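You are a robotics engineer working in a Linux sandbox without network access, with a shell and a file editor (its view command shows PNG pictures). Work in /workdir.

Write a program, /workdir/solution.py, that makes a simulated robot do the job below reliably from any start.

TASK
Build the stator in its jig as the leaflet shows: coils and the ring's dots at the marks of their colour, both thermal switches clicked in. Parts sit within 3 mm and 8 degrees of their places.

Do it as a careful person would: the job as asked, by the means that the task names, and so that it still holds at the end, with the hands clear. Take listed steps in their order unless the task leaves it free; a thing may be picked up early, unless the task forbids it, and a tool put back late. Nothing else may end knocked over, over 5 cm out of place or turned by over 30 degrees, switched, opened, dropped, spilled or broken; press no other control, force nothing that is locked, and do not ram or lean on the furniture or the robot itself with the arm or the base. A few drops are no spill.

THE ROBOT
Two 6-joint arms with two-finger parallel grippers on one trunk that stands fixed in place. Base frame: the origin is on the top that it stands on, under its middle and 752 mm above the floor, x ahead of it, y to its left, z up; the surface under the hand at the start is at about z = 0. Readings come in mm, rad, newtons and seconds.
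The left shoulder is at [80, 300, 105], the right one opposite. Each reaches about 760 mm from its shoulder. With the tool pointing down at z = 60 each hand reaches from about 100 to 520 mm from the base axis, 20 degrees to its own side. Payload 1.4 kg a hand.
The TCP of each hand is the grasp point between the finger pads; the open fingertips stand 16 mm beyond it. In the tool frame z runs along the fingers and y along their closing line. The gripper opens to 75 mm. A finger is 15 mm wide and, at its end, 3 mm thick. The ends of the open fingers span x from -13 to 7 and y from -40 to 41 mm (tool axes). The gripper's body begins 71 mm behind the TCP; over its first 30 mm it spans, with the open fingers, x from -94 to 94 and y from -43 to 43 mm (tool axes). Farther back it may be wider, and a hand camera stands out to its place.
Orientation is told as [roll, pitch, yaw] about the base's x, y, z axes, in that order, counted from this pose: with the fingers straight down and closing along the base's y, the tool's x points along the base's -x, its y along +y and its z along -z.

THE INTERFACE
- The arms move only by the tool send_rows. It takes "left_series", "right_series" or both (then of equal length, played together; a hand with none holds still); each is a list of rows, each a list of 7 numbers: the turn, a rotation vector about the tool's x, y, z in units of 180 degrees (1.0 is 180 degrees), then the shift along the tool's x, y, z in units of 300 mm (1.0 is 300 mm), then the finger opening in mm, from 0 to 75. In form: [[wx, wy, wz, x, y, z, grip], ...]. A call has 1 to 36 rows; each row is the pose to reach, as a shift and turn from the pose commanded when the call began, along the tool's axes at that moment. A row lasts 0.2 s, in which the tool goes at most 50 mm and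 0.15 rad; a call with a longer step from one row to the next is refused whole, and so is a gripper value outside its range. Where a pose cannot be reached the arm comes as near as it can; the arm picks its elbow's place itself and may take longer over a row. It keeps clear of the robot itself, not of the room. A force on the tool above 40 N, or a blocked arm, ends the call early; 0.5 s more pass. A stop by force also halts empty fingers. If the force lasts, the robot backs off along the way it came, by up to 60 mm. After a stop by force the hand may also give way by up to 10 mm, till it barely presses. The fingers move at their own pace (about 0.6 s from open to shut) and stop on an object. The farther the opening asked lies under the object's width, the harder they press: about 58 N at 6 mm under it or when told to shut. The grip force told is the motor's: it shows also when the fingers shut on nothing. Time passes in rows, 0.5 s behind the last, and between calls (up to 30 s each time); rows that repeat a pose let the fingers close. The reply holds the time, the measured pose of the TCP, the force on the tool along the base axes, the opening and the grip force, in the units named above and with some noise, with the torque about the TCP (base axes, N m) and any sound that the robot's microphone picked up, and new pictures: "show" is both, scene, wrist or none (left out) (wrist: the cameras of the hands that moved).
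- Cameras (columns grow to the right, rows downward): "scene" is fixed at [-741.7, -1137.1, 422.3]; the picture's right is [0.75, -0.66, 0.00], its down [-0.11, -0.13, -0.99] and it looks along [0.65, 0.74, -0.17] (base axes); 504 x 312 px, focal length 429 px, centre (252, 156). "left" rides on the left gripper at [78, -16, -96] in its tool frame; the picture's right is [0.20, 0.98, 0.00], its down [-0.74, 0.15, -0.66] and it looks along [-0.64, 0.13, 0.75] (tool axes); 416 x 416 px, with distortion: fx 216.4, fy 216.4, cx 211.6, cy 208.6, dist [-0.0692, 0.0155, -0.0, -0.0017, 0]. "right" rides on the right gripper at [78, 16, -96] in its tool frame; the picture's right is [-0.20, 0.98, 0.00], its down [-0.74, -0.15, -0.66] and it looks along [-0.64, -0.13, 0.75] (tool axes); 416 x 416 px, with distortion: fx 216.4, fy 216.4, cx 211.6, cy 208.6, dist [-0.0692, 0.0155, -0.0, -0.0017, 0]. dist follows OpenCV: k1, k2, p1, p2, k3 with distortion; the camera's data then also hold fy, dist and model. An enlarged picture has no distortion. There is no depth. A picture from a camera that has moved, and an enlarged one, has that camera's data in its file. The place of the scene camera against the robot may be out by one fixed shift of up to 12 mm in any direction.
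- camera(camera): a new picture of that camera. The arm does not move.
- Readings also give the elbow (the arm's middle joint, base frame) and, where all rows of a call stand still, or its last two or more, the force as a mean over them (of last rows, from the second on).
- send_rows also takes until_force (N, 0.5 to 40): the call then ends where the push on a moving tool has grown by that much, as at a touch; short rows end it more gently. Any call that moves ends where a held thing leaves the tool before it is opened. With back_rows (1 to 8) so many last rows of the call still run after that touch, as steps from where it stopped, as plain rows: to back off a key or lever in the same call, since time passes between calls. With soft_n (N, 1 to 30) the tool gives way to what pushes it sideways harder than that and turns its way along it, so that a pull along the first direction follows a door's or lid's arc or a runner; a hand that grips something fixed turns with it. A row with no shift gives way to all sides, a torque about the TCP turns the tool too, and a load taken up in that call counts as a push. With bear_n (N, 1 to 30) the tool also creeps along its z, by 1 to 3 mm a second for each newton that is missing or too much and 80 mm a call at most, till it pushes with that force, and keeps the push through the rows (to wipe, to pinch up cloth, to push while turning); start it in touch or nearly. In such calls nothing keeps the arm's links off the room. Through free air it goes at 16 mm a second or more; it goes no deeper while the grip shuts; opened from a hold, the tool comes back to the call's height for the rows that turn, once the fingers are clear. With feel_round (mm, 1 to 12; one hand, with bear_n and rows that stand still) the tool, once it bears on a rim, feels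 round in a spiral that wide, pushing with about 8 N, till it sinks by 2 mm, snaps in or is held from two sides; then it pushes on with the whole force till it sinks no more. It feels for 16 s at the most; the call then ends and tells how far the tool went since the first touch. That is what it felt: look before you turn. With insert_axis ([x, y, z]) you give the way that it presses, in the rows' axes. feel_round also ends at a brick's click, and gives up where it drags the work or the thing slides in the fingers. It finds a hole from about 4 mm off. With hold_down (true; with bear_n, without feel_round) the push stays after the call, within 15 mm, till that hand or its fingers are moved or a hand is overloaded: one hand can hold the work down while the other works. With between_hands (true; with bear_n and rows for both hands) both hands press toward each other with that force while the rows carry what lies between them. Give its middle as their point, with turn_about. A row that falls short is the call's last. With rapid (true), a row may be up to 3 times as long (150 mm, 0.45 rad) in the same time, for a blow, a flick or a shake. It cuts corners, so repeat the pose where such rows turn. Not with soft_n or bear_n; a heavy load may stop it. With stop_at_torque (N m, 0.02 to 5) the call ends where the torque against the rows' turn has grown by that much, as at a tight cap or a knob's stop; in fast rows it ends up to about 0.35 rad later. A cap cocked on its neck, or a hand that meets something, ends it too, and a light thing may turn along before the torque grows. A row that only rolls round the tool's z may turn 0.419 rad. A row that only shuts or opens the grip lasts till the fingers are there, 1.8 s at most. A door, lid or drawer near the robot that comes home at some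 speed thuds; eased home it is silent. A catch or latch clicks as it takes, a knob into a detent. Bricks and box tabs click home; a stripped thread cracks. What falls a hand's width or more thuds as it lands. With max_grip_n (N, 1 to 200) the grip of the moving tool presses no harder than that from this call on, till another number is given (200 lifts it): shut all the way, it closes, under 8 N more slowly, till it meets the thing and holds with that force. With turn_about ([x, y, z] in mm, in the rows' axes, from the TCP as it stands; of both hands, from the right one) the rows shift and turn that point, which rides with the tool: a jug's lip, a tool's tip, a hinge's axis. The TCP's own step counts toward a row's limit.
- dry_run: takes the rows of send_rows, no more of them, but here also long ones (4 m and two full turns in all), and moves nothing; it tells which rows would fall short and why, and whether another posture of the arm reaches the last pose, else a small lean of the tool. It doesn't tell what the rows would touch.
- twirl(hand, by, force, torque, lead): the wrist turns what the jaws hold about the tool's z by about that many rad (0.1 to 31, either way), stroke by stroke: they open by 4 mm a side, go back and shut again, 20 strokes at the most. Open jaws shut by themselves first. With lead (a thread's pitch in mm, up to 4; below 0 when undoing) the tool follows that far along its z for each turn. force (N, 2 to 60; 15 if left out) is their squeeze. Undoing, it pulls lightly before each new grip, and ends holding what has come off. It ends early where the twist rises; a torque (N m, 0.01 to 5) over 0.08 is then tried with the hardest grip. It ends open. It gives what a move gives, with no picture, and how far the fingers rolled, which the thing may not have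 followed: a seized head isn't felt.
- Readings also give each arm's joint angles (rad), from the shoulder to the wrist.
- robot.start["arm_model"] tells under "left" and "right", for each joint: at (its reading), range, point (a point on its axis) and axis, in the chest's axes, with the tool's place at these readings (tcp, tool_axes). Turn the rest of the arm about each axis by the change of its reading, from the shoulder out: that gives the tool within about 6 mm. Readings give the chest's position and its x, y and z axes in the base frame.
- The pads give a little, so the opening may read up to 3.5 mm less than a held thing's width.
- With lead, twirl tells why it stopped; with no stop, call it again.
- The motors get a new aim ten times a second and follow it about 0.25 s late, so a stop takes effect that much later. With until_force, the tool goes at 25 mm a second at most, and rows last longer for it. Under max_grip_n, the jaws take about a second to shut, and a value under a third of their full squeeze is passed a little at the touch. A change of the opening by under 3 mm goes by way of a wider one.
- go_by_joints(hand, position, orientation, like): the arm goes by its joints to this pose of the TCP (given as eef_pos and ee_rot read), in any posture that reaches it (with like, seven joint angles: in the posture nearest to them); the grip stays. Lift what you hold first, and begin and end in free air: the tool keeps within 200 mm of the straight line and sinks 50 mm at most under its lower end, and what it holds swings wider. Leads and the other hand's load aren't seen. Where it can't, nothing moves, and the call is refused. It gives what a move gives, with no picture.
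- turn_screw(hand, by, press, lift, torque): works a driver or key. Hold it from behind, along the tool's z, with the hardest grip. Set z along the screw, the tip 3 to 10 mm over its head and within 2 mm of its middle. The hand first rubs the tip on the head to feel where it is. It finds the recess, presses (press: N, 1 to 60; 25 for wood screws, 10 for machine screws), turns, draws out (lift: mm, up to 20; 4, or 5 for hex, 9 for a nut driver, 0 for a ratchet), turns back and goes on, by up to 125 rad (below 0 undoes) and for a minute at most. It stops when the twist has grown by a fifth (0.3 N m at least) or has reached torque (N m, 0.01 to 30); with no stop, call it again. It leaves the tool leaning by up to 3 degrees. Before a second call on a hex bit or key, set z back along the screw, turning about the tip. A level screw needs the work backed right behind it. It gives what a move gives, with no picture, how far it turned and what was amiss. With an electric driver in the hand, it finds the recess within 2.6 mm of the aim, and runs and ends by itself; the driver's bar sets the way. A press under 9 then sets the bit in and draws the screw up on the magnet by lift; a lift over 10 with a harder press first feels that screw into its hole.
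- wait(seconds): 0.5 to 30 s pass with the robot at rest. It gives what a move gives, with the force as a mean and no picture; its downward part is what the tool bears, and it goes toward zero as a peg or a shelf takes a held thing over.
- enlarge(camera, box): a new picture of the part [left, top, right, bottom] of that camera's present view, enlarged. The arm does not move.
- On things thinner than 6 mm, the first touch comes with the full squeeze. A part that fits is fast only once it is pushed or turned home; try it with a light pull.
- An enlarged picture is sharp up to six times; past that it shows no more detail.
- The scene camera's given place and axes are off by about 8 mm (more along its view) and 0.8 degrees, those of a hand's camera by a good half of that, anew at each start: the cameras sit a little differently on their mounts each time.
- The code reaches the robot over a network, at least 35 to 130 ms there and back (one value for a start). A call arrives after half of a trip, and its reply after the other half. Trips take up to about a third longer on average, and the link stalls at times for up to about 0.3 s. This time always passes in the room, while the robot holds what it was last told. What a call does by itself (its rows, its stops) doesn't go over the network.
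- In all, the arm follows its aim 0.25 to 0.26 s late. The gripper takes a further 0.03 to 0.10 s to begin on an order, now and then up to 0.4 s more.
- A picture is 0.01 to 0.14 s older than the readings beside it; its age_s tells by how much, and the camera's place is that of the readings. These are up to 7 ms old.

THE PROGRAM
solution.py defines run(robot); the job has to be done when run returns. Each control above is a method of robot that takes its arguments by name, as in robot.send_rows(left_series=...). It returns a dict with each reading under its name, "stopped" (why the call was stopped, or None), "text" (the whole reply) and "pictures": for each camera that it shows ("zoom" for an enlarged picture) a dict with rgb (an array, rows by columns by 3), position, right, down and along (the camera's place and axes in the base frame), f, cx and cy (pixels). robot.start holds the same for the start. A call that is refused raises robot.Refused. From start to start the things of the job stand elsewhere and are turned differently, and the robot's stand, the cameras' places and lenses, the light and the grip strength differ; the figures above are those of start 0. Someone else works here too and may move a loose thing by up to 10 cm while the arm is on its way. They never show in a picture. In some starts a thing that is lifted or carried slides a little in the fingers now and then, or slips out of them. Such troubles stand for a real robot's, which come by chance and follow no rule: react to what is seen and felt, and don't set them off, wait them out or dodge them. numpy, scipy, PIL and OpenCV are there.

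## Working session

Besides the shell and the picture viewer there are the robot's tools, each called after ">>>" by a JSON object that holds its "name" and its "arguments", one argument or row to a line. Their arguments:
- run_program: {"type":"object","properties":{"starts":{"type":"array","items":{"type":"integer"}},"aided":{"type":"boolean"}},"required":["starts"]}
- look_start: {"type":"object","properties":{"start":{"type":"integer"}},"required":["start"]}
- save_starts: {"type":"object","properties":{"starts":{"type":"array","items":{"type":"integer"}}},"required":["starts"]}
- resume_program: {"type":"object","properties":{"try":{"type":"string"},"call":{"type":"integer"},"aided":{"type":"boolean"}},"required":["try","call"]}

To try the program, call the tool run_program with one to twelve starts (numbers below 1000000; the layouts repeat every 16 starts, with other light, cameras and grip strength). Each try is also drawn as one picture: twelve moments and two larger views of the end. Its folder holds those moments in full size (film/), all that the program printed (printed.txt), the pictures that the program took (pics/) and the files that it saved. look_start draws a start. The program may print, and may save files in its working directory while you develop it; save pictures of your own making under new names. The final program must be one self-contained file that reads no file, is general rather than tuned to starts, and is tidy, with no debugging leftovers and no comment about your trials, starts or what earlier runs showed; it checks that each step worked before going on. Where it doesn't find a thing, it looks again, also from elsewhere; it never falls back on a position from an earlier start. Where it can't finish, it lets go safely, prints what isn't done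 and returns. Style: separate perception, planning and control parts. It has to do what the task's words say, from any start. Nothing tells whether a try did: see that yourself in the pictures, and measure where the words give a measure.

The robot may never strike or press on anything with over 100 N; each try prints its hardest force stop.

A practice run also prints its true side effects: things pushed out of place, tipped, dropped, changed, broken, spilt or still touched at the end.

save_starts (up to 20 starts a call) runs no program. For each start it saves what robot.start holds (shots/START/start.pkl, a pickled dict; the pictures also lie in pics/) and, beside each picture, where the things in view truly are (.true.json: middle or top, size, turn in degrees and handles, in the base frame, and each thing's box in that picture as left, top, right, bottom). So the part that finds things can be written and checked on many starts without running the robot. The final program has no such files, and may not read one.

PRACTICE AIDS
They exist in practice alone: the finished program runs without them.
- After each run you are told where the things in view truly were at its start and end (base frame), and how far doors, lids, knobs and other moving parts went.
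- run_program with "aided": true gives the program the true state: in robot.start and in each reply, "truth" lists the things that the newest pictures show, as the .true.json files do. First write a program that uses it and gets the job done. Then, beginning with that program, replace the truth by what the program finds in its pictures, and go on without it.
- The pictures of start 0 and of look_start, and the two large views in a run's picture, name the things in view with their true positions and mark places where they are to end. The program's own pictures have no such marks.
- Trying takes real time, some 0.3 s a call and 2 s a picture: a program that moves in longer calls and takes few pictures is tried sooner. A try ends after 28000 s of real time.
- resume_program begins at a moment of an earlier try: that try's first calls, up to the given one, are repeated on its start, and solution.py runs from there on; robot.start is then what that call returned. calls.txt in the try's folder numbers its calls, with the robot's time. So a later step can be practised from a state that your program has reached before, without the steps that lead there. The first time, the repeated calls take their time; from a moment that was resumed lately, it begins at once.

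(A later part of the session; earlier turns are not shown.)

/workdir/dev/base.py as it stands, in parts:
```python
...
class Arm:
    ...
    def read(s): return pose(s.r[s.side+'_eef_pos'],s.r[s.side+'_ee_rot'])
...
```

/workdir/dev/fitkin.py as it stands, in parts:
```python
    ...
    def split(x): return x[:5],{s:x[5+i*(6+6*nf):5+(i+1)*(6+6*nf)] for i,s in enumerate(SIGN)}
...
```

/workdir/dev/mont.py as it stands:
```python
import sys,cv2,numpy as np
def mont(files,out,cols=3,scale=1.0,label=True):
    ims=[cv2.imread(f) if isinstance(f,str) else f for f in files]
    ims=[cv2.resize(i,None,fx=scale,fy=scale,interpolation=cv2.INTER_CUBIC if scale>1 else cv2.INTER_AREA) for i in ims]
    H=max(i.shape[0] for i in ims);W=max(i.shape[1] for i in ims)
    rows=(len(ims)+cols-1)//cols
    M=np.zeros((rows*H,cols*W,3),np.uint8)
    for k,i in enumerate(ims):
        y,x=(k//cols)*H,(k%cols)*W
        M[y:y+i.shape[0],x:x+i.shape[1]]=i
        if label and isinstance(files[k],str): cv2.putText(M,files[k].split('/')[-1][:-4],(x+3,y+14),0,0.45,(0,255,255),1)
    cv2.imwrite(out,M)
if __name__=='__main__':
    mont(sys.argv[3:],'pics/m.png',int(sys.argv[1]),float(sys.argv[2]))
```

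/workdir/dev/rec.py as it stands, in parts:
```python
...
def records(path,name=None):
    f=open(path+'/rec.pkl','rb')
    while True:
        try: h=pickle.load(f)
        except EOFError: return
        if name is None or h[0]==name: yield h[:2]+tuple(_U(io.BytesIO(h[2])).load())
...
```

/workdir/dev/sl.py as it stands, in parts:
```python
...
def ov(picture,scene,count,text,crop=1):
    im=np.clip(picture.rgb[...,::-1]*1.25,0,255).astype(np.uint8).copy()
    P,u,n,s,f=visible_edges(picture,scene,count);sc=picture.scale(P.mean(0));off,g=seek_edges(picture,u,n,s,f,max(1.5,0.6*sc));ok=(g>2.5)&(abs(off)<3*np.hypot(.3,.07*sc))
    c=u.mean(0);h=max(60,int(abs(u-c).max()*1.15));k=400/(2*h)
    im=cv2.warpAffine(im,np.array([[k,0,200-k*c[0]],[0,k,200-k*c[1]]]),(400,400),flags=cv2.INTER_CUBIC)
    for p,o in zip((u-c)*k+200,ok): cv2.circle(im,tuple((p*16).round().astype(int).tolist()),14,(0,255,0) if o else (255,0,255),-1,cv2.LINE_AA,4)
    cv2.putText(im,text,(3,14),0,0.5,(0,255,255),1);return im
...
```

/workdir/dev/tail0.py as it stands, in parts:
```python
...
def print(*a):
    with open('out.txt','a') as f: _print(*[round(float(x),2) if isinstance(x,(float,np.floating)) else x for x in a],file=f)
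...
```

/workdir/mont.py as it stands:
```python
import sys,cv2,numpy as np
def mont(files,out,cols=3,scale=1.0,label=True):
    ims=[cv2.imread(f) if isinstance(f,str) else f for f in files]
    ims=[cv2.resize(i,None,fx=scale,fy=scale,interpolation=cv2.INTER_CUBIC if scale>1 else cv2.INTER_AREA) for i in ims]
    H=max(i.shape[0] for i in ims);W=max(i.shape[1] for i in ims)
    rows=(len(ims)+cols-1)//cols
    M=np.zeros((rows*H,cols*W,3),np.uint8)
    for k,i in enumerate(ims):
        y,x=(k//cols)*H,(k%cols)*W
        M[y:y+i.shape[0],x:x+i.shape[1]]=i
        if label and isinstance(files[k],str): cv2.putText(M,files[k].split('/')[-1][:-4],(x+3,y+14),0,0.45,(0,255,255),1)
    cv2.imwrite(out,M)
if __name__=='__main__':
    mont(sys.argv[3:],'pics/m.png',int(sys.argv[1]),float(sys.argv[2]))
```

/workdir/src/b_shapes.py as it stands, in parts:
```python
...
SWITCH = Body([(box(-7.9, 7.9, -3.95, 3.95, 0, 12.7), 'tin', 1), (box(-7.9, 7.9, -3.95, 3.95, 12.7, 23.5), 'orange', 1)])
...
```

View /workdir/runs/040_start9/film.png

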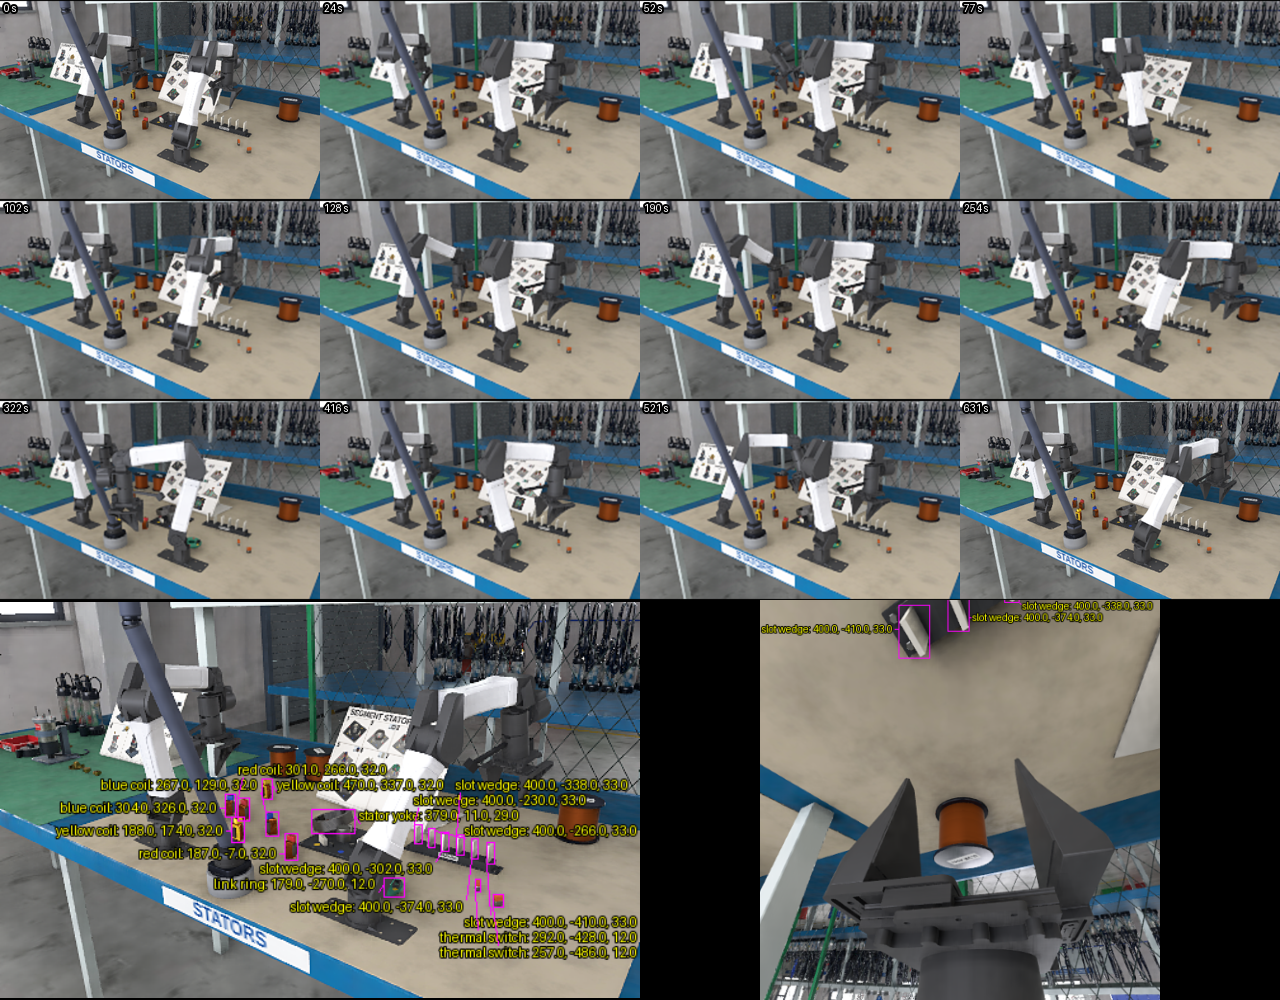

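```bash
cd /workdir && grep -v 'world\|guide' runs/040_start1/out.txt | sed -n '/^== switch/,$p' | cut -c1-170 | head -90
```

```text
== switch right 0.73 True 0 [ 250.03 -339.08    9.49] [ 0.02 -0.01 -1.  ] 7.9 537
 inspect 0.94 [-0.04  0.12  1.63  0.23 -1.53 -0.84]
 inspect 0.96 [-0.06 -0.49 -0.33 -0.22 -0.54 -0.05]
 inspect 0.85 [-0.05 -0.69 -0.29 -0.34 -0.45  0.29]
 at grip [-0.72 -0.06 -0.03 -0.71 -0.68 -0.33]
 note 0.87 [ 1.3  -0.28 -1.12 -0.68 -0.66  0.11] [ 0.57 -0.29 -1.16 -0.68 -1.34  0.11] 94 width 7.1
 hold 0.66 0.83 SLID [ 0.74  0.1  -1.11  1.62 -2.14  0.34] [ 1.35 -0.15 -2.26  0.94 -3.48  0.42] width 7.1
  offset True [-0.71  0.71 13.13] [ 0.03  0.07 -0.22] [0.7, 0.1, -1.8]
 hold 0.56 0.62  [ 0.69  0.26 -1.16  0.04  0.59  0.14] [ 1.32 -0.13 -2.29  0.98 -3.46  0.46] width 7.3
  offset True [-0.37 -3.14 11.09] [-7.01  4.6  -0.15] [-0.2, -0.6, -0.8]
  offset True [-2.4  -2.48 11.95] [-6.8   4.99 -0.22] [0.4, 1.1, -0.1]
  offset False [-4.23 -0.7   6.79] [-6.66  5.4  -0.09] [-0.1, 0.7, 0.8]
  offset True [-3.45 -1.64  7.01] [-6.56  5.27 -0.22] [-0.1, 0.7, 0.8]
  offset False [-2.83 -0.38  6.76] [-6.59  5.16 -0.06] [-0.8, 0.5, 4.0]
  offset False [-2.11  0.81  6.79] [-6.48  5.11 -0.07] [0.8, 0.7, 3.4]
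  offset False [1.93 1.62 2.91] [-6.53  3.81 -0.14] [0.0, -0.1, -0.1]
  offset False [1.93 1.62 2.91] [-6.53  3.81 -0.14] [0.0, -0.1, -0.1]
TEXT 561 ['heard: snap'] ['heard']
  offset False [-2.72  0.25 -1.73] [ 0.07  0.96 -0.11] [-1.7, -1.8, 17.0]
  offset False [-3.21 -0.05 -2.27] [-0.1   1.08 -0.13] [-0.6, -1.3, 22.6]
  offset False [-2.99  0.58 -2.96] [-0.32  1.04 -0.34] [-0.4, -1.8, 25.4]
  offset False [-2.99  0.58 -2.96] [-0.32  1.04 -0.34] [-0.4, -1.8, 25.4]
 seated 0.76 [-0.36  0.34  0.38  0.05 -0.4   0.44] [0.66 0.92]
 seated 0.83 [-0.03  0.11  0.39 -0.16 -0.39  0.7 ] [0.69 0.89]
 seated 0.84 [ 0.12  0.05  0.4  -0.19 -0.37  0.77] [0.7  0.88]
# 586 done switch 108 996
== switch right 4.73 True 0 [ 133.79 -249.79    5.16] [-0.   -0.02 -1.  ] 7.9 586
 inspect 0.79 [ 2.21 -1.4   3.31  2.18  0.86  0.04]
 inspect 0.94 [-0.35  0.27  0.14  0.67  0.79  0.25]
 inspect 0.88 [ 0.02 -0.1   0.32  0.17  0.49  0.29]
 at grip [ 0.55  0.74 -0.08 -0.4   0.58 -0.42]
 note 0.79 [ 0.43 -0.54 -1.91 -2.27  0.42 -0.29] [ 0.98 -0.54 -1.99 -2.27  1.   -0.3 ] 93 width 7.2
 hold 0.47 0.64 SLID [ 1.28  0.35 -2.45  2.19 -2.88  0.3 ] [ 2.36 -0.11 -4.41 -0.07 -1.88 -0.04] width 7.2
  offset True [ 0.29  1.42 29.67] [-0.21 -0.04  0.23] [0.2, 0.1, -0.3]
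 hold 0.64 0.81 SLID [ 1.26  0.29 -0.93  0.99 -1.96  0.3 ] [ 3.77  0.27 -5.26  0.92 -3.84  0.24] width 7.2
  offset True [-1.13 -0.02 11.42] [-6.93  5.07 -0.27] [-1.6, -1.8, -1.5]
  offset True [-2.04 -0.19 10.8 ] [-6.85  5.1  -0.19] [-0.4, -0.2, -1.3]
  offset False [ 0.86 -0.9   5.33] [-6.6   4.4  -0.18] [0.1, 1.5, 1.4]
  offset False [ 0.86 -0.9   5.33] [-6.6   4.4  -0.18] [0.1, 1.5, 1.4]
TEXT 606 ['heard: snap'] ['heard']
  offset False [ 2.75 -0.72 -0.61] [-0.   -0.78  0.21] [-0.7, -1.3, 18.2]
  offset False [ 2.04 -1.24 -1.49] [-0.01 -0.78  0.01] [-1.4, -1.2, 23.3]
  offset False [ 2.79 -0.31 -2.88] [ 0.29 -0.39  0.06] [-1.1, -2.0, 27.4]
  offset False [ 2.79 -0.31 -2.88] [ 0.29 -0.39  0.06] [-1.1, -2.0, 27.4]
 seated 0.82 [ 0.14 -0.21  1.07  0.07  0.24  0.67] [0.68 0.93]
 seated 0.91 [-0.13 -0.27  0.24 -0.01  0.44  0.6 ] [0.63 0.87]
 seated 0.91 [-0.13 -0.29  0.14  0.05  0.47  0.55] [0.67 0.86]
# 631 done switch 112 1072
 seated 0.81 [ 0.16 -0.43 -0.34 -0.04 -0.02  0.43] [0.79 0.9 ]
# 633 done ring 113 1074
 seated 0.92 [-0.11 -0.27  0.16  0.01  0.45  0.54] [0.62 0.87]
 seated 0.86 [-0.3  -0.51  0.19 -0.08  0.42  0.43] [0.63 0.87]
 seated 0.9 [-0.43 -0.5   0.06 -0.02  0.32  0.15] [0.66 0.86]
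# 651 done switch 114 1099
 seated 0.88 [ 0.1   0.9   0.07 -0.03 -0.24  0.2 ] [0.49 0.81]
 seated 0.77 [ 0.3   0.72  0.3  -0.14 -0.34  0.95] [0.69 0.89]
 seated 0.82 [ 0.35  0.69  0.32 -0.23 -0.26  0.9 ] [0.67 0.89]
# 669 done switch 116 1125
the stator is built
```

```bash
cd /workdir && cat > dev/t1.py <<'EOF'
exec(open('/workdir/dev/sl.py').read())
run=sys.argv[1];lo,hi=eval(sys.argv[2]);ims=[]
for name,n,a,k,r in records('/workdir/runs/'+run):
    if lo<=n<=hi:
        if name=='fit_edges' and len(a[0][0][2])==1 and len(a[0][0][2][0][0].solids)<10:
            p,o,m,ot=a[0][0];b=m[0][0]
            print(n,name,len(b.points),round(r[2],2))
            ims.append(ov(p,[(SWITCH,o@r[0]@m[0][1])]+ot,1,'%d %.2f'%(n,r[2])))
mont(ims[:12],'/workdir/pics/m.png',3,1.0)
EOF
python3 dev/t1.py 040_start1 "(540,604)"
```

```text
545 fit_edges 288 0.87
547 fit_edges 0 0.66
551 fit_edges 0 0.56
594 fit_edges 288 0.79
596 fit_edges 0 0.47
600 fit_edges 0 0.64
```

View /workdir/pics/m.png

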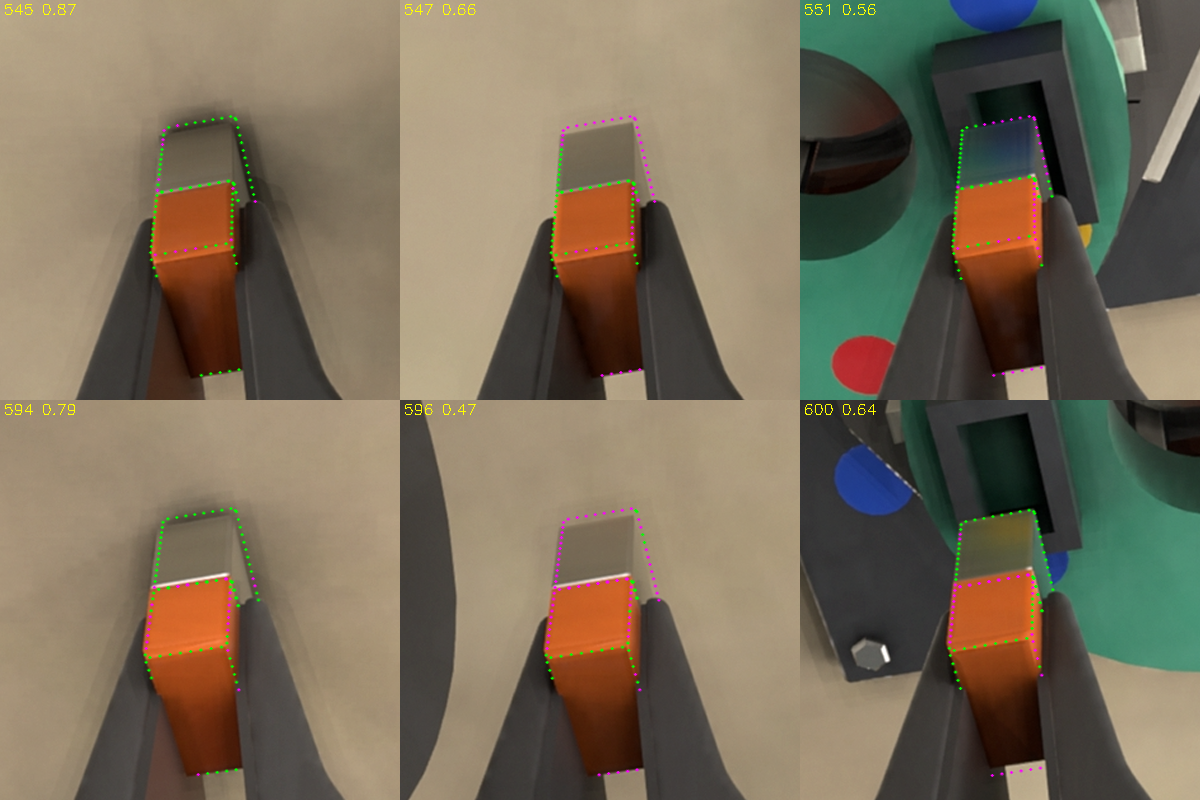

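```bash
cd /workdir && python3 - <<'EOF'
import re
t=open('runs/040_start10/out.txt').read()
for b in t.split('\n== ')[1:]:
    if b.count('  offset')>40:
        print('\n'.join(l[:130] for l in b.split('\n') if 'world' not in l)[:6500])
EOF
```

```text
wedge right 2.92 True 0 [ 401.29 -238.49   32.07] [-0.17 -0.   -0.99] 4.6 416
 inspect 0.97 [ 0.93 -0.06 -0.01 -0.05 -0.16  0.1 ]
 inspect 0.98 [-0.07 -0.56  0.15 -0.01 -0.07 -0.06]
 inspect 0.97 [-0.02  1.25 -0.92  0.07  0.29  0.25]
 at grip [ 1.46 -0.39  0.86 -0.07  0.65 -0.32]
 note 0.93 [-0.3  -0.1  -0.34 -0.16  0.06 -0.25] [ 1.15 -0.1   0.52 -0.16  0.71 -0.25] 57 width 3.5
 hold 1.0 0.97  [-0.15 -0.01  0.17  0.09 -0.36 -0.12] [ 1.15 -0.09  0.52 -0.13  0.71 -0.27] width 3.5
   guide 0.84 [ 0.14 -0.01 -0.32 -0.   -0.    0.12]
  offset True [-0.68  1.76 70.13] [-0.05 -0.12 -0.09] [-1.5, -2.2, -0.8]
 hold 0.8 0.95 SLID [ 1.92  0.18  4.74  1.22 -6.56 -0.73] [ 3.01  0.07  5.39  1.11 -5.85 -1.  ] width 3.5
   guide 0.87 [ 0.02 -0.   -0.26 -0.    0.   -0.05]
  offset True [-0.4   1.52 60.32] [-0.29 -1.81  0.14] [-1.9, -0.6, -1.3]
  offset False [-0.38  1.39 53.73] [-0.27 -1.56  0.14] [-0.9, 0.2, 0.1]
  offset False [-0.38  1.39 53.73] [-0.27 -1.56  0.14] [-0.9, 0.2, 0.1]
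  offset False [-0.01  1.87 39.16] [0.1  0.21 0.21] [1.8, 1.3, -0.2]
  offset False [ 1.79  0.06 30.4 ] [-0.38 -0.74  0.19] [0.3, -0.1, 1.4]
   guide 0.95 [-0.04  0.02 -0.35 -0.   -0.    0.03]
  offset True [ 1.98 -0.2  30.74] [-0.22 -0.71  0.02] [0.3, -0.1, 1.4]
  offset False [ 0.51 -1.47 30.75] [-0.34 -0.65 -0.05] [1.8, 0.6, 4.6]
  offset False [-0.41  0.86 30.67] [-0.33 -0.36  0.28] [0.1, 0.1, 4.6]
  offset False [-0.93 -0.42 30.51] [-0.32 -0.42  0.09] [0.7, 1.6, 6.4]
  offset False [-1.22  0.52 30.54] [-0.31 -0.13  0.06] [1.3, 3.4, 5.5]
  offset False [-1.73 -0.09 30.46] [-0.3  -0.14  0.04] [1.3, 1.5, 5.3]
  offset False [-2.07 -0.3  30.86] [-0.22 -0.02 -0.2 ] [0.7, 2.5, 5.4]
  offset False [-4.26  0.86 30.68] [-0.28  0.44  0.15] [2.5, 2.8, 5.7]
  offset False [-4.26  0.86 30.68] [-0.28  0.44  0.15] [2.5, 2.8, 5.7]
  offset False [-0.57 -1.61 30.81] [-0.44 -1.24 -0.05] [-0.4, -0.9, 5.1]
  offset False [-0.57 -1.61 30.81] [-0.44 -1.24 -0.05] [-0.4, -0.9, 5.1]
   guide 0.86 [ 0.04 -0.07 -0.27 -0.   -0.   -0.02]
  offset True [ 0.21  1.55 66.38] [-0.5  -3.75  0.08] [1.5, 1.9, 0.4]
 hold 0.82 0.94 SLID [-0.39  0.05 -1.85  0.94 -3.71 -0.02] [ 2.26  0.03  3.72  2.08 -9.55 -1.04] width 3.5
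   guide 0.91 [-0.    0.02 -0.32 -0.   -0.   -0.02]
  offset True [ 0.58  0.12 59.97] [-0.81 -5.87  0.09] [0.1, -0.3, -0.8]
  offset False [ 0.41  1.79 56.29] [-0.68 -3.84  0.25] [-0.8, -0.7, 0.1]
   guide 0.88 [-0.01  0.02 -0.35 -0.   -0.    0.03]
  offset True [ 0.35  0.2  56.26] [-0.49 -3.92  0.06] [-0.8, -0.7, 0.1]
  offset False [-6.69 -2.13 48.07] [-0.72 -1.83 -0.07] [0.2, 0.4, 0.7]
  offset False [-6.69 -2.13 48.07] [-0.72 -1.83 -0.07] [0.2, 0.4, 0.7]
  offset False [ 0.76 -0.36 35.62] [-0.62 -2.17  0.03] [-1.0, -0.9, -1.1]
  offset False [ 1.48 -0.38 32.15] [-0.47 -1.08  0.17] [0.2, -1.5, 4.9]
   guide 0.88 [-0.02  0.03 -0.39 -0.   -0.    0.03]
  offset True [ 1.94 -0.37 32.65] [-0.31 -1.14  0.17] [0.2, -1.5, 4.9]
  offset False [ 0.74  0.13 32.44] [-0.44 -0.9   0.34] [0.8, -0.5, 5.8]
  offset False [ 0.31  0.42 32.72] [-0.44 -0.79  0.35] [2.1, 1.8, 5.4]
  offset False [-0.96 -1.66 32.7 ] [-0.31 -0.8  -0.09] [-0.4, 0.0, 3.5]
  offset False [-1.14 -1.2  32.66] [-0.32 -0.69  0.14] [-1.0, 0.0, 4.6]
  offset False [-1.38 -1.02 32.63] [-0.32 -0.51  0.09] [-1.4, -1.7, 2.3]
  offset False [-1.38 -0.65 32.68] [-0.32 -0.74 -0.03] [0.1, 0.0, 4.8]
  offset False [-1.52 -0.65 32.68] [-0.32 -0.74 -0.1 ] [1.0, -0.6, 5.0]
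  offset False [-1.22  0.69 32.64] [-0.45 -0.73  0.08] [0.5, -1.0, 5.3]
  offset False [-1.74 -0.36 32.54] [-0.45 -0.61 -0.04] [-0.6, -1.5, 3.3]
  offset False [-2.1  -1.36 32.75] [-0.32 -0.51 -0.12] [2.4, 2.8, 8.1]
  offset False [-2.1  -1.36 32.75] [-0.32 -0.51 -0.12] [2.4, 2.8, 8.1]
  offset False [ 0.75 -0.75 32.71] [-0.46 -1.5   0.14] [-0.2, 1.1, 4.9]
  offset False [ 0.75 -0.75 32.71] [-0.46 -1.5   0.14] [-0.2, 1.1, 4.9]
   guide 0.87 [ 0.   -0.1  -0.22 -0.   -0.   -0.08]
  offset True [-0.92  1.28 68.11] [-0.99 -5.72  0.24] [-0.5, -0.6, -1.2]
 hold 0.94 0.99  [-1.86 -0.25 -3.4   0.11 -0.59 -0.28] [ 2.25  0.04  3.72  2.11 -9.55 -1.07] width 3.5
   guide 0.89 [-0.03  0.04 -0.31 -0.   -0.    0.1 ]
  offset True [ 0.42  0.03 61.39] [-1.12 -5.79 -0.05] [0.6, 0.8, 0.0]
  offset False [-0.22 -0.02 53.71] [-0.85 -3.54  0.06] [-1.5, -1.7, -0.5]
  offset False [-0.22 -0.02 53.71] [-0.85 -3.54  0.06] [-1.5, -1.7, -0.5]
  offset False [ 1.07 -0.68 40.21] [-0.64 -2.22  0.18] [-0.6, -0.6, -0.7]
  offset False [ 0.02 -0.08 32.3 ] [-0.37 -0.56  0.17] [-1.8, -2.3, 0.1]
   guide 0.87 [-0.03  0.06 -0.37 -0.   -0.   -0.03]
  offset True [ 0.72 -0.41 32.79] [-0.25 -0.64  0.15] [-1.8, -2.3, 0.1]
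  offset False [-0.36 -1.06 32.37] [-0.26 -0.52  0.15] [3.0, 1.5, 5.0]
  offset False [-0.82 -0.58 32.57] [-0.26 -0.52  0.16] [1.5, 1.8, 6.7]
  offset False [-1.45 -0.23 32.55] [-0.2  -0.35  0.21] [-0.9, -1.3, 2.8]
  offset False [-1.67 -0.32 32.45] [-0.14 -0.29 -0.02] [-0.4, -1.6, 3.7]
  offset False [-1.49 -0.56 32.44] [-0.14 -0.23 -0.04] [2.7, 1.1, 5.2]
  offset False [-1.55 -0.55 32.34] [-0.14 -0.23 -0.05] [1.0, 0.2, 5.7]
  offset False [-1.75 -0.47 32.45] [-0.14 -0.23 -0.05] [2.1, 1.0, 6.5]
  offset False [-1.66 -0.49 32.44] [-0.19 -0.23  0.01] [1.4, 0.5, 5.9]
  offset False [-1.56 -0.29 32.45] [-0.08 -0.29  0.05] [3.2, 2.0, 7.0]
  offset False [-1.67 -0.23 32.35] [-0.2  -0.29 -0.  ] [1.5, 0.0, 7.3]
  offset False [-1.67 -0.23 32.35] [-0.2  -0.29 -0.  ] [1.5, 0.0, 7.3]
  offset False [ 0.52 -0.47 32.65] [-0.38 -1.4   0.18] [1.3, 0.7, 5.8]
  offset False [ 0.52 -0.47 32.65] [-0.38 -1.4   0.18] [1.3, 0.7, 5.8]
   guide 0.83 [ 0.05 -0.08 -0.15  0.   -0.   -0.12]
  offset True [ 0.39  2.21 67.5 ] [-0.85 -5.55  0.31] [-1.8, -2.5, -2.4]
 hold 0.93 0.99  [-1.85 -0.25 -3.39  0.13 -0.63 -0.23] [ 2.25  0.04  3.72  2.13 -9.56 -1.1 ] width 3.5
   guide 0.9 [-0.02  0.   -0.3  -0.    0.    0.1 ]
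  offset True [ 0.56  0.03 60.11] [-0.94 -5.71 -0.1 ] [-0.4, -0.7, 0.2]
  offset False [-0.25 -0.26 53.99] [-0.74 -3.65 -0.12] [-0.8, -1.0, 0.0]
  offset False [-0.25 -0.26 53.99] [-0.74 -3.65 -0.12] [-0.8, -1.0, 0.0]
  offset False [-0.12 -0.01 39.96] [-0.58 -2.04  0.19] [0.4, 0.6, 0.9]
  offset False [ 0.    0.74 32.55] [-0.42 -0.5   0.19] [1.7, 2.7, 4.4]
   guide 0.92 [-0.05  0.02 -0.35 -0.   -0.   -0.01]
  offset True [ 0.26 -0.41 32.72] [-0.32 -0.52  0.09] [1.7, 2.7, 4.4]
  offset False [-0.79 -0.42 32.23] [-0.27 -0.37  0.11] [0.6, -0.2, 5.3]
  offset False [-1.53 -0.59 32.2 ] [-0.26 -0.22  0.17] [-0.2, -1.9, 3.8]
  offset False [-1.2  -0.75 32.34] [-0.21 
```

```bash
cd /workdir && cat > dev/t1.py <<'EOF'
exec(open('/workdir/dev/sl.py').read())
run=sys.argv[1];lo,hi=eval(sys.argv[2]);B=eval(sys.argv[3]);ims=[];last=None
for name,n,a,k,r in records('/workdir/runs/'+run):
    if lo<=n<=hi:
        if name=='fit_edges' and len(a[0][0][2])==1 and abs(a[0][0][2][0][0].radius-B.radius)<1:
            p,o,m,ot=a[0][0];b=m[0][0]
            ims.append(ov(p,[(B,o@r[0]@m[0][1])]+ot,1,'%d still %.2f'%(n,r[2])));last=n
        if name=='search_edges' and n==last:
            p,o,m,ot=a[0];ims.append(ov(p,[(B,o@r[0]@m[0][1])]+ot,1,'%d free %.2f'%(n,r[1])))
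mont(ims[:12],'/workdir/pics/m.png',4,0.85)
EOF
python3 dev/t1.py 040_start10 "(416,510)" WEDGE;  grep -v 'world' runs/040_start10/out.txt | sed -n '/does not go in/,+25p' | cut -c1-150
```

```text
wedge: it does not go in
 hold 0.93 1.0  [-1.65 -0.18 -3.64 -0.19  1.14 -0.15] [ 2.25  0.04  3.72  2.11 -9.56 -1.25] width 3.5
 down [ 0.95 -2.12 -1.76 -0.45 -0.32  0.09]
== wedge left 2.4 True 0 [ 320.  -100.    28.8] [-0.17  0.   -0.98] 4.6 516
 inspect 0.92 [-3.3   5.37 -1.69 -0.17 -0.31 -0.96]
 inspect 0.95 [ 1.75  0.57 -0.66  0.05 -0.01  0.05]
 inspect 0.89 [ 1.3  -0.94 -1.65  0.37  0.38 -0.24]
 at grip [-0.36  1.37  2.45  0.15  0.72  0.18]
 inspect 0.89 [ 0.48 -0.75 -1.72  0.24  0.42 -0.09]
 at grip [ 1.48 -0.89  3.79  0.19  0.94  0.32]
 inspect 0.86 [-0.19 -0.23  0.07 -0.11 -0.18 -0.11]
 at grip [-1.54 -0.7  -3.35  0.02 -0.34  0.2 ]
 note 0.91 [ 0.99  0.58 -0.69  0.21  0.25  0.49] [-0.57  0.58 -4.04  0.21 -0.09  0.49] 141 width 3.2
 hold 0.99 0.99  [-0.53  0.17  0.77  0.07  0.21 -0.09] [-0.59  0.63 -4.04  0.21 -0.09  0.36] width 3.2
   guide 0.74 [ 0.15 -0.03 -0.37  0.    0.   -0.3 ]
  offset True [-0.6  -0.29 66.5 ] [0.13 0.21 0.29] [0.1, 0.2, 0.1]
 hold 0.9 0.93  [ 2.25 -0.47 -3.39 -0.28 -1.36  0.14] [-0.53  0.64 -4.02  0.27 -0.04  0.85] width 3.2
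   guide 0.77 [ 0.04 -0.04 -0.38  0.   -0.    0.01]
  offset True [-1.29 -0.5  60.94] [ 0.05  0.22 -0.06] [-1.5, 1.7, -0.5]
  offset False [-2.61 -1.51 53.42] [ 0.24  0.42 -0.23] [-0.7, 1.0, 0.2]
  offset False [-2.61 -1.51 53.42] [ 0.24  0.42 -0.23] [-0.7, 1.0, 0.2]
  offset False [ 0.17 -0.51 38.42] [0.12 0.04 0.08] [-0.4, 0.2, -0.4]
  offset False [ 2.44 -0.48 25.77] [-0.15 -0.51 -0.03] [1.6, -0.7, 0.1]
  offset False [ 1.81 -0.77 12.83] [-0.04 -0.57  0.1 ] [-2.1, 2.9, -1.1]
  offset False [ 1.88 -1.15  1.66] [-0.16 -0.48 -0.01] [0.4, -0.1, 5.0]
 seated 0.99 [ 0.17 -0.36 -0.57  0.19 -0.4   2.23] [0.53 0.67]
```

View /workdir/pics/m.png

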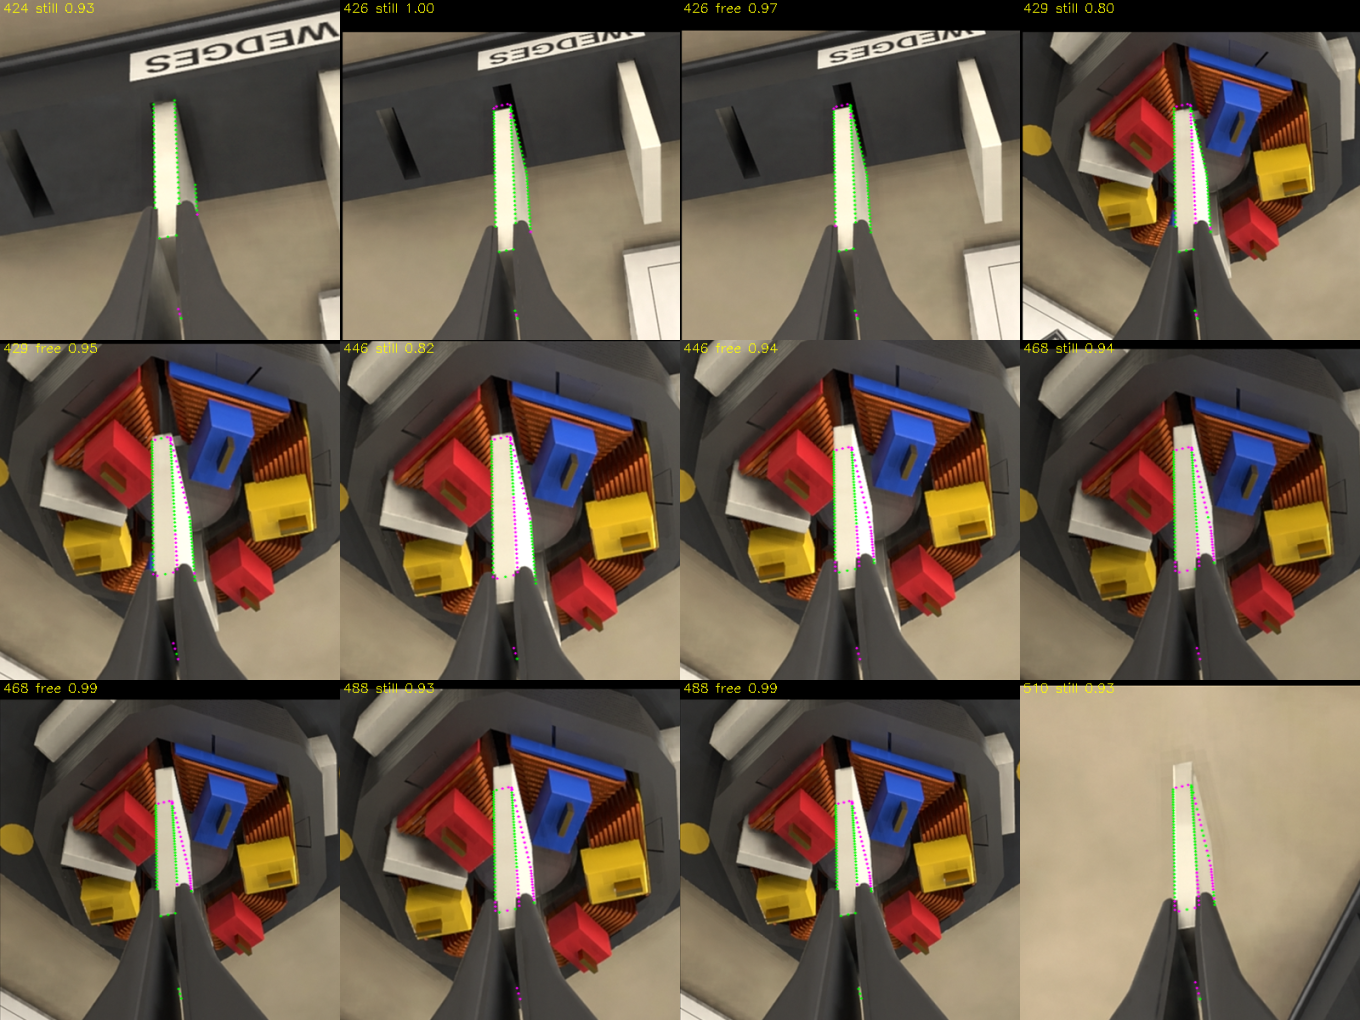

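```bash
cd /workdir && python3 - <<'EOF'
import re
t=open('runs/040_start14/out.txt').read()
B=t.split('\n== ')[1:]
for b in B:
    if b.startswith('wedge'): print('\n'.join(l[:120] for l in b.split('\n') if l.startswith(('wedge',' hold',' note',' seated',' at grip'))), b.count('offset'))
print('\n'.join(l[:100] for l in B[-1].split('\n') if l.startswith(('  offset True','   guide')))[:3000])
EOF
python3 dev/t1.py 040_start14 "(495,620)" WEDGE
```

```text
wedge right 4.93 True 0 [ 586.   -222.05   32.55] [-0.5  -0.   -0.86] 4.6 320
 at grip [-1.89 -0.41 -0.9   0.16 -0.51 -0.45]
 note 0.95 [-0.36 -0.22 -0.67 -0.14  0.07 -0.05] [-2.25 -0.22 -1.57 -0.14 -0.44 -0.05] 58 width 3.8
 hold 1.0 1.0  [-0.71 -0.13  0.75 -0.07 -0.22 -0.08] [-2.26 -0.21 -1.57 -0.17 -0.44 -0.02] width 3.8
 hold 1.0 0.95  [ 0.58  0.12 -1.06  0.24 -2.03 -0.12] [-2.27 -0.23 -1.58 -0.16 -0.44 -0.  ] width 3.8
 seated 0.87 [ 0.01  0.11  0.04 -0.03 -0.13  0.69] [0.63 0.56] 8
wedge right 5.01 True 0 [ 611.99 -246.96   32.62] [-0.5  -0.   -0.86] 4.6 347
 at grip [-0.55 -0.4  -2.11  3.22  0.1   5.22]
 note 0.91 [-0.29 -0.09  0.31 -0.04 -0.11 -0.05] [-0.84 -0.09 -1.8  -0.04 -0.01 -0.05] 58 width 3.6
 hold 0.97 0.97  [ 0.1   0.04 -0.36 -0.04  1.1   0.09] [-0.84 -0.1  -1.8  -0.01 -0.01 -0.1 ] width 3.6
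 hold 0.88 0.96  [-5.99 -0.22 -5.8  -0.67  8.59  0.5 ] [-0.84 -0.12 -1.8   0.05 -0.01 -0.29] width 3.6
 seated 0.76 [-0.1  -0.99 -0.02 -0.07 -0.22 -0.48] [0.48 0.59] 8
wedge right 7.46 True 0 [ 637.98 -271.87   32.7 ] [-0.64 -0.   -0.76] 4.6 374
 at grip [ 0.05 -2.7  -1.36  3.76  0.33  4.75]
 at grip [-1.53 -0.27  2.91  4.06  0.18  4.83]
 at grip [-1.78 -7.13  1.71  1.71 -0.29  7.72]
 note 0.4 [-1.18  0.54  0.4   3.17  0.01  1.9 ] [-1.78 -0.    1.71  0.   -0.29  0.  ] 228 width 4.0
 hold 0.18 0.44  [ 7.18 -0.29 -7.63 -2.73 14.27 -1.14] [-1.79  0.05  1.7   0.09 -0.29 -0.06] width 3.8
 hold 0.41 0.76 SLID [ 4.46 -0.33 -4.75 -0.45  2.74  0.04] [ 2.75 -0.27 -2.97 -0.37  2.45 -0.02] width 3.2
 seated 0.77 [ 0.08 -0.72  0.02  0.03  0.09 -0.36] [0.35 0.58] 21
wedge right 13.86 True 20 [ 663.97 -296.78   32.77] [-0.71  0.   -0.71] 24.2 417
 at grip [ 0.04  0.84  0.09  0.32 -0.01  1.03]
 note 0.85 [ 0.15  0.39 -0.46 -0.06 -0.16  0.45] [ 0.19  0.39 -0.37 -0.06 -0.17  0.45] 63 width 23.1
 hold 0.68 0.78  [ 1.21  0.38 -1.28  0.67 -4.16 -0.48] [ 0.14  0.46 -0.41  0.05 -0.19  0.32] width 23.1
 hold 0.55 0.78 SLID [ 5.74 -0.14  8.3  -0.    1.92  0.17] [5.86 0.32 7.89 0.05 1.74 0.49] width 23.1
 hold 0.56 0.75 SLID [ 2.64 -0.16  3.23  0.11 -1.78 -0.34] [ 8.26  0.11 11.3   0.16 -0.04  0.16] width 23.1
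 seated 0.83 [-0.49  0.56  0.34 -1.11 -0.24  2.5 ] [0.58 0.21] 24
wedge right 15.01 True 20 [ 689.95 -321.7    32.84] [-0.77  0.   -0.64] 24.2 459
 at grip [ 0.93 -1.42 -1.39  0.92  0.07  0.64]
 note 0.57 [ 0.12  0.27 -0.32  0.58  0.09 -0.09] [ 1.04  0.28 -1.71  0.58  0.16 -0.09] 74 width 23.3
 hold 0.8 0.85  [-6.04  0.04 -4.22  0.06  0.92  0.13] [ 1.01  0.29 -1.74  0.57  0.16 -0.05] width 23.3
 hold 0.45 0.63 SLID [ 8.11  0.15  9.21  0.43 -1.73 -0.5 ] [ 9.18  0.44  7.51  1.   -1.57 -0.54] width 23.3
 seated 0.99 [-0.37  0.87  0.16 -1.14  0.44  0.04] [0.61 0.18] 7
wedge right 16.97 True 20 [ 715.94 -346.61   32.91] [-0.85  0.   -0.53] 24.2 485
 at grip [-4.01  2.69 -1.55  0.88  1.14 -0.34]
 at grip [ 0.02 -0.04  0.09  3.61  2.57 -0.38]
 note 0.47 [ 0.53  1.29 -3.73  1.94  0.35 -3.71] [ 0.56  1.28 -3.64  2.02  2.92 -3.66] 68 width 23.5
 hold 0.87 0.91  [ 1.04  0.13  0.47 -0.04  0.99 -0.03] [ 0.56  1.37 -3.66  1.99  2.92 -3.61] width 23.4
 hold 0.47 0.62 SLID [-7.85 -0.07 -1.24 -0.6  10.55  1.45] [-8.    1.27 -4.96  1.01 13.47 -2.35] width 23.4
 hold 0.42 0.71 SLID [ 2.33 -0.57  4.34 -0.62 13.39  3.43] [-6.67  0.14  1.37 -0.29 26.87  0.89] width 22.9
 hold 0.36 0.7 SLID [ 1.83  0.01 -2.72 -0.04 -2.11 -0.09] [-4.88  0.15 -1.6  -0.33 24.75  0.79] width 22.9
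 hold 0.55 0.74 SLID [-1.51 -0.38  2.36  0.05 11.59 -0.03] [-6.61 -0.23  1.77 -0.19 36.34  0.81] width 22.9
wedge: it does not go in 112
   guide 0.77 [ 0.32 -0.53 -0.23 -0.    0.   -0.25]
  offset True [ 0.71  0.01 68.45] [ 0.14 -0.06  0.2 ] [-0.2, -1.2, -0.4]
   guide 0.76 [ 0.75 -0.75 -0.11 -0.   -0.   -0.36]
  offset True [ 1.26 -2.14 66.52] [-0.91  0.1   0.45] [0.6, -0.2, 0.4]
   guide 0.48 [ 0.87 -0.01 -0.55 -0.    0.    0.54]
  offset True [ 2.66 -0.48 65.09] [-0.84  0.08 -0.17] [-2.3, -1.6, 6.7]
   guide 0.84 [-0.98 -0.62 -0.32  0.    0.    0.41]
  offset True [-1.09 -7.84 66.61] [-2.78  0.17 -0.44] [-3.3, -1.0, 4.2]
   guide 0.84 [-0.25  0.67 -0.16  0.    0.    0.21]
  offset True [ 0.26 -1.03 70.32] [-0.08  0.15 -0.05] [0.7, 0.5, 0.3]
   guide 0.49 [-1.17  1.3  -0.44  0.   -0.   -2.13]
  offset True [-2.2  -3.07 63.41] [-0.18  0.09  2.07] [-0.3, 0.8, -0.1]
   guide 0.66 [-0.07  0.83 -0.53  0.    0.   -1.49]
  offset True [-1.38 -1.26 61.79] [-0.21  0.13  1.21] [0.2, -0.1, 0.5]
   guide 0.49 [ 0.12  0.37 -0.34 -0.   -0.    0.53]
  offset True [ 0.89 -1.13 59.83] [-0.31 -0.01 -0.44] [-0.3, 0.3, 5.5]
   guide 0.67 [ 1.79  0.85 -0.59 -0.   -0.    0.88]
  offset True [ 0.14 -3.39 61.53] [-3.1  -0.11 -1.29] [-2.7, -1.1, 3.1]
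   guide 0.56 [ 0.81 -1.49  0.78 -0.   -0.   -0.82]
  offset True [ 2.61 -0.01 69.49] [-0.21  0.12  0.78] [1.0, -0.7, -0.5]
   guide 0.67 [ 3.14 -2.42 -0.1  -0.    0.   -0.93]
  offset True [ 2.63  2.84 61.65] [-0.06 -0.03  0.88] [0.8, 0.8, -1.7]
   guide 0.51 [ 0.61 -0.59 -0.23 -0.    0.    0.18]
  offset True [ 0.28 -0.3  61.74] [-0.27  0.05 -0.09] [-0.5, -1.0, -1.1]
   guide 0.4 [-0.2   0.37 -0.33 -0.   -0.    2.28]
  offset True [ 1.43 -0.28 60.29] [-0.16 -0.05  0.03] [0.5, -0.2, 5.4]
   guide 0.49 [ 0.04  0.25  0.12 -0.    0.    1.84]
  offset True [-8.42 -4.06 49.87] [-3.05  0.68 -3.73] [-2.0, -2.4, 2.7]
   guide 0.67 [-1.62  0.74 -0.5   0.    0.   -0.32]
  offset True [ 1.16 -2.15 69.27] [-0.15  0.16  0.53] [-0.6, 0.2, 0.8]
   guide 0.71 [-1.22  1.11 -0.3   0.   -0.    0.13]
  offset True [ 1.39 -1.95 62.06] [-0.15  0.23  0.11] [1.0, 0.8, -1.7]
   guide 0.74 [ 0.79 -0.22 -0.24 -0.   -0.    2.91]
  offset True [ 2.05  1.12 61.95] [-0.23  0.27 -2.69] [1.0, 1.6, -1.0]
   guide 0.52 [ 1.43  0.36 -0.42  0.   -0.   -1.77]
  offset True [ 1.19 -0.71 60.54] [-0.52  0.03  1.8 ] [-1.9, -0.5, 5.3]
   guide 0.44 [ 0.28 -0.57 -0.11  0.   -0.   -0.52]
  offset True [ 0.13 -4.49 61.12] [-2.37 -0.05 -0.01] [-5.8, -2.0, 11.3]
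```

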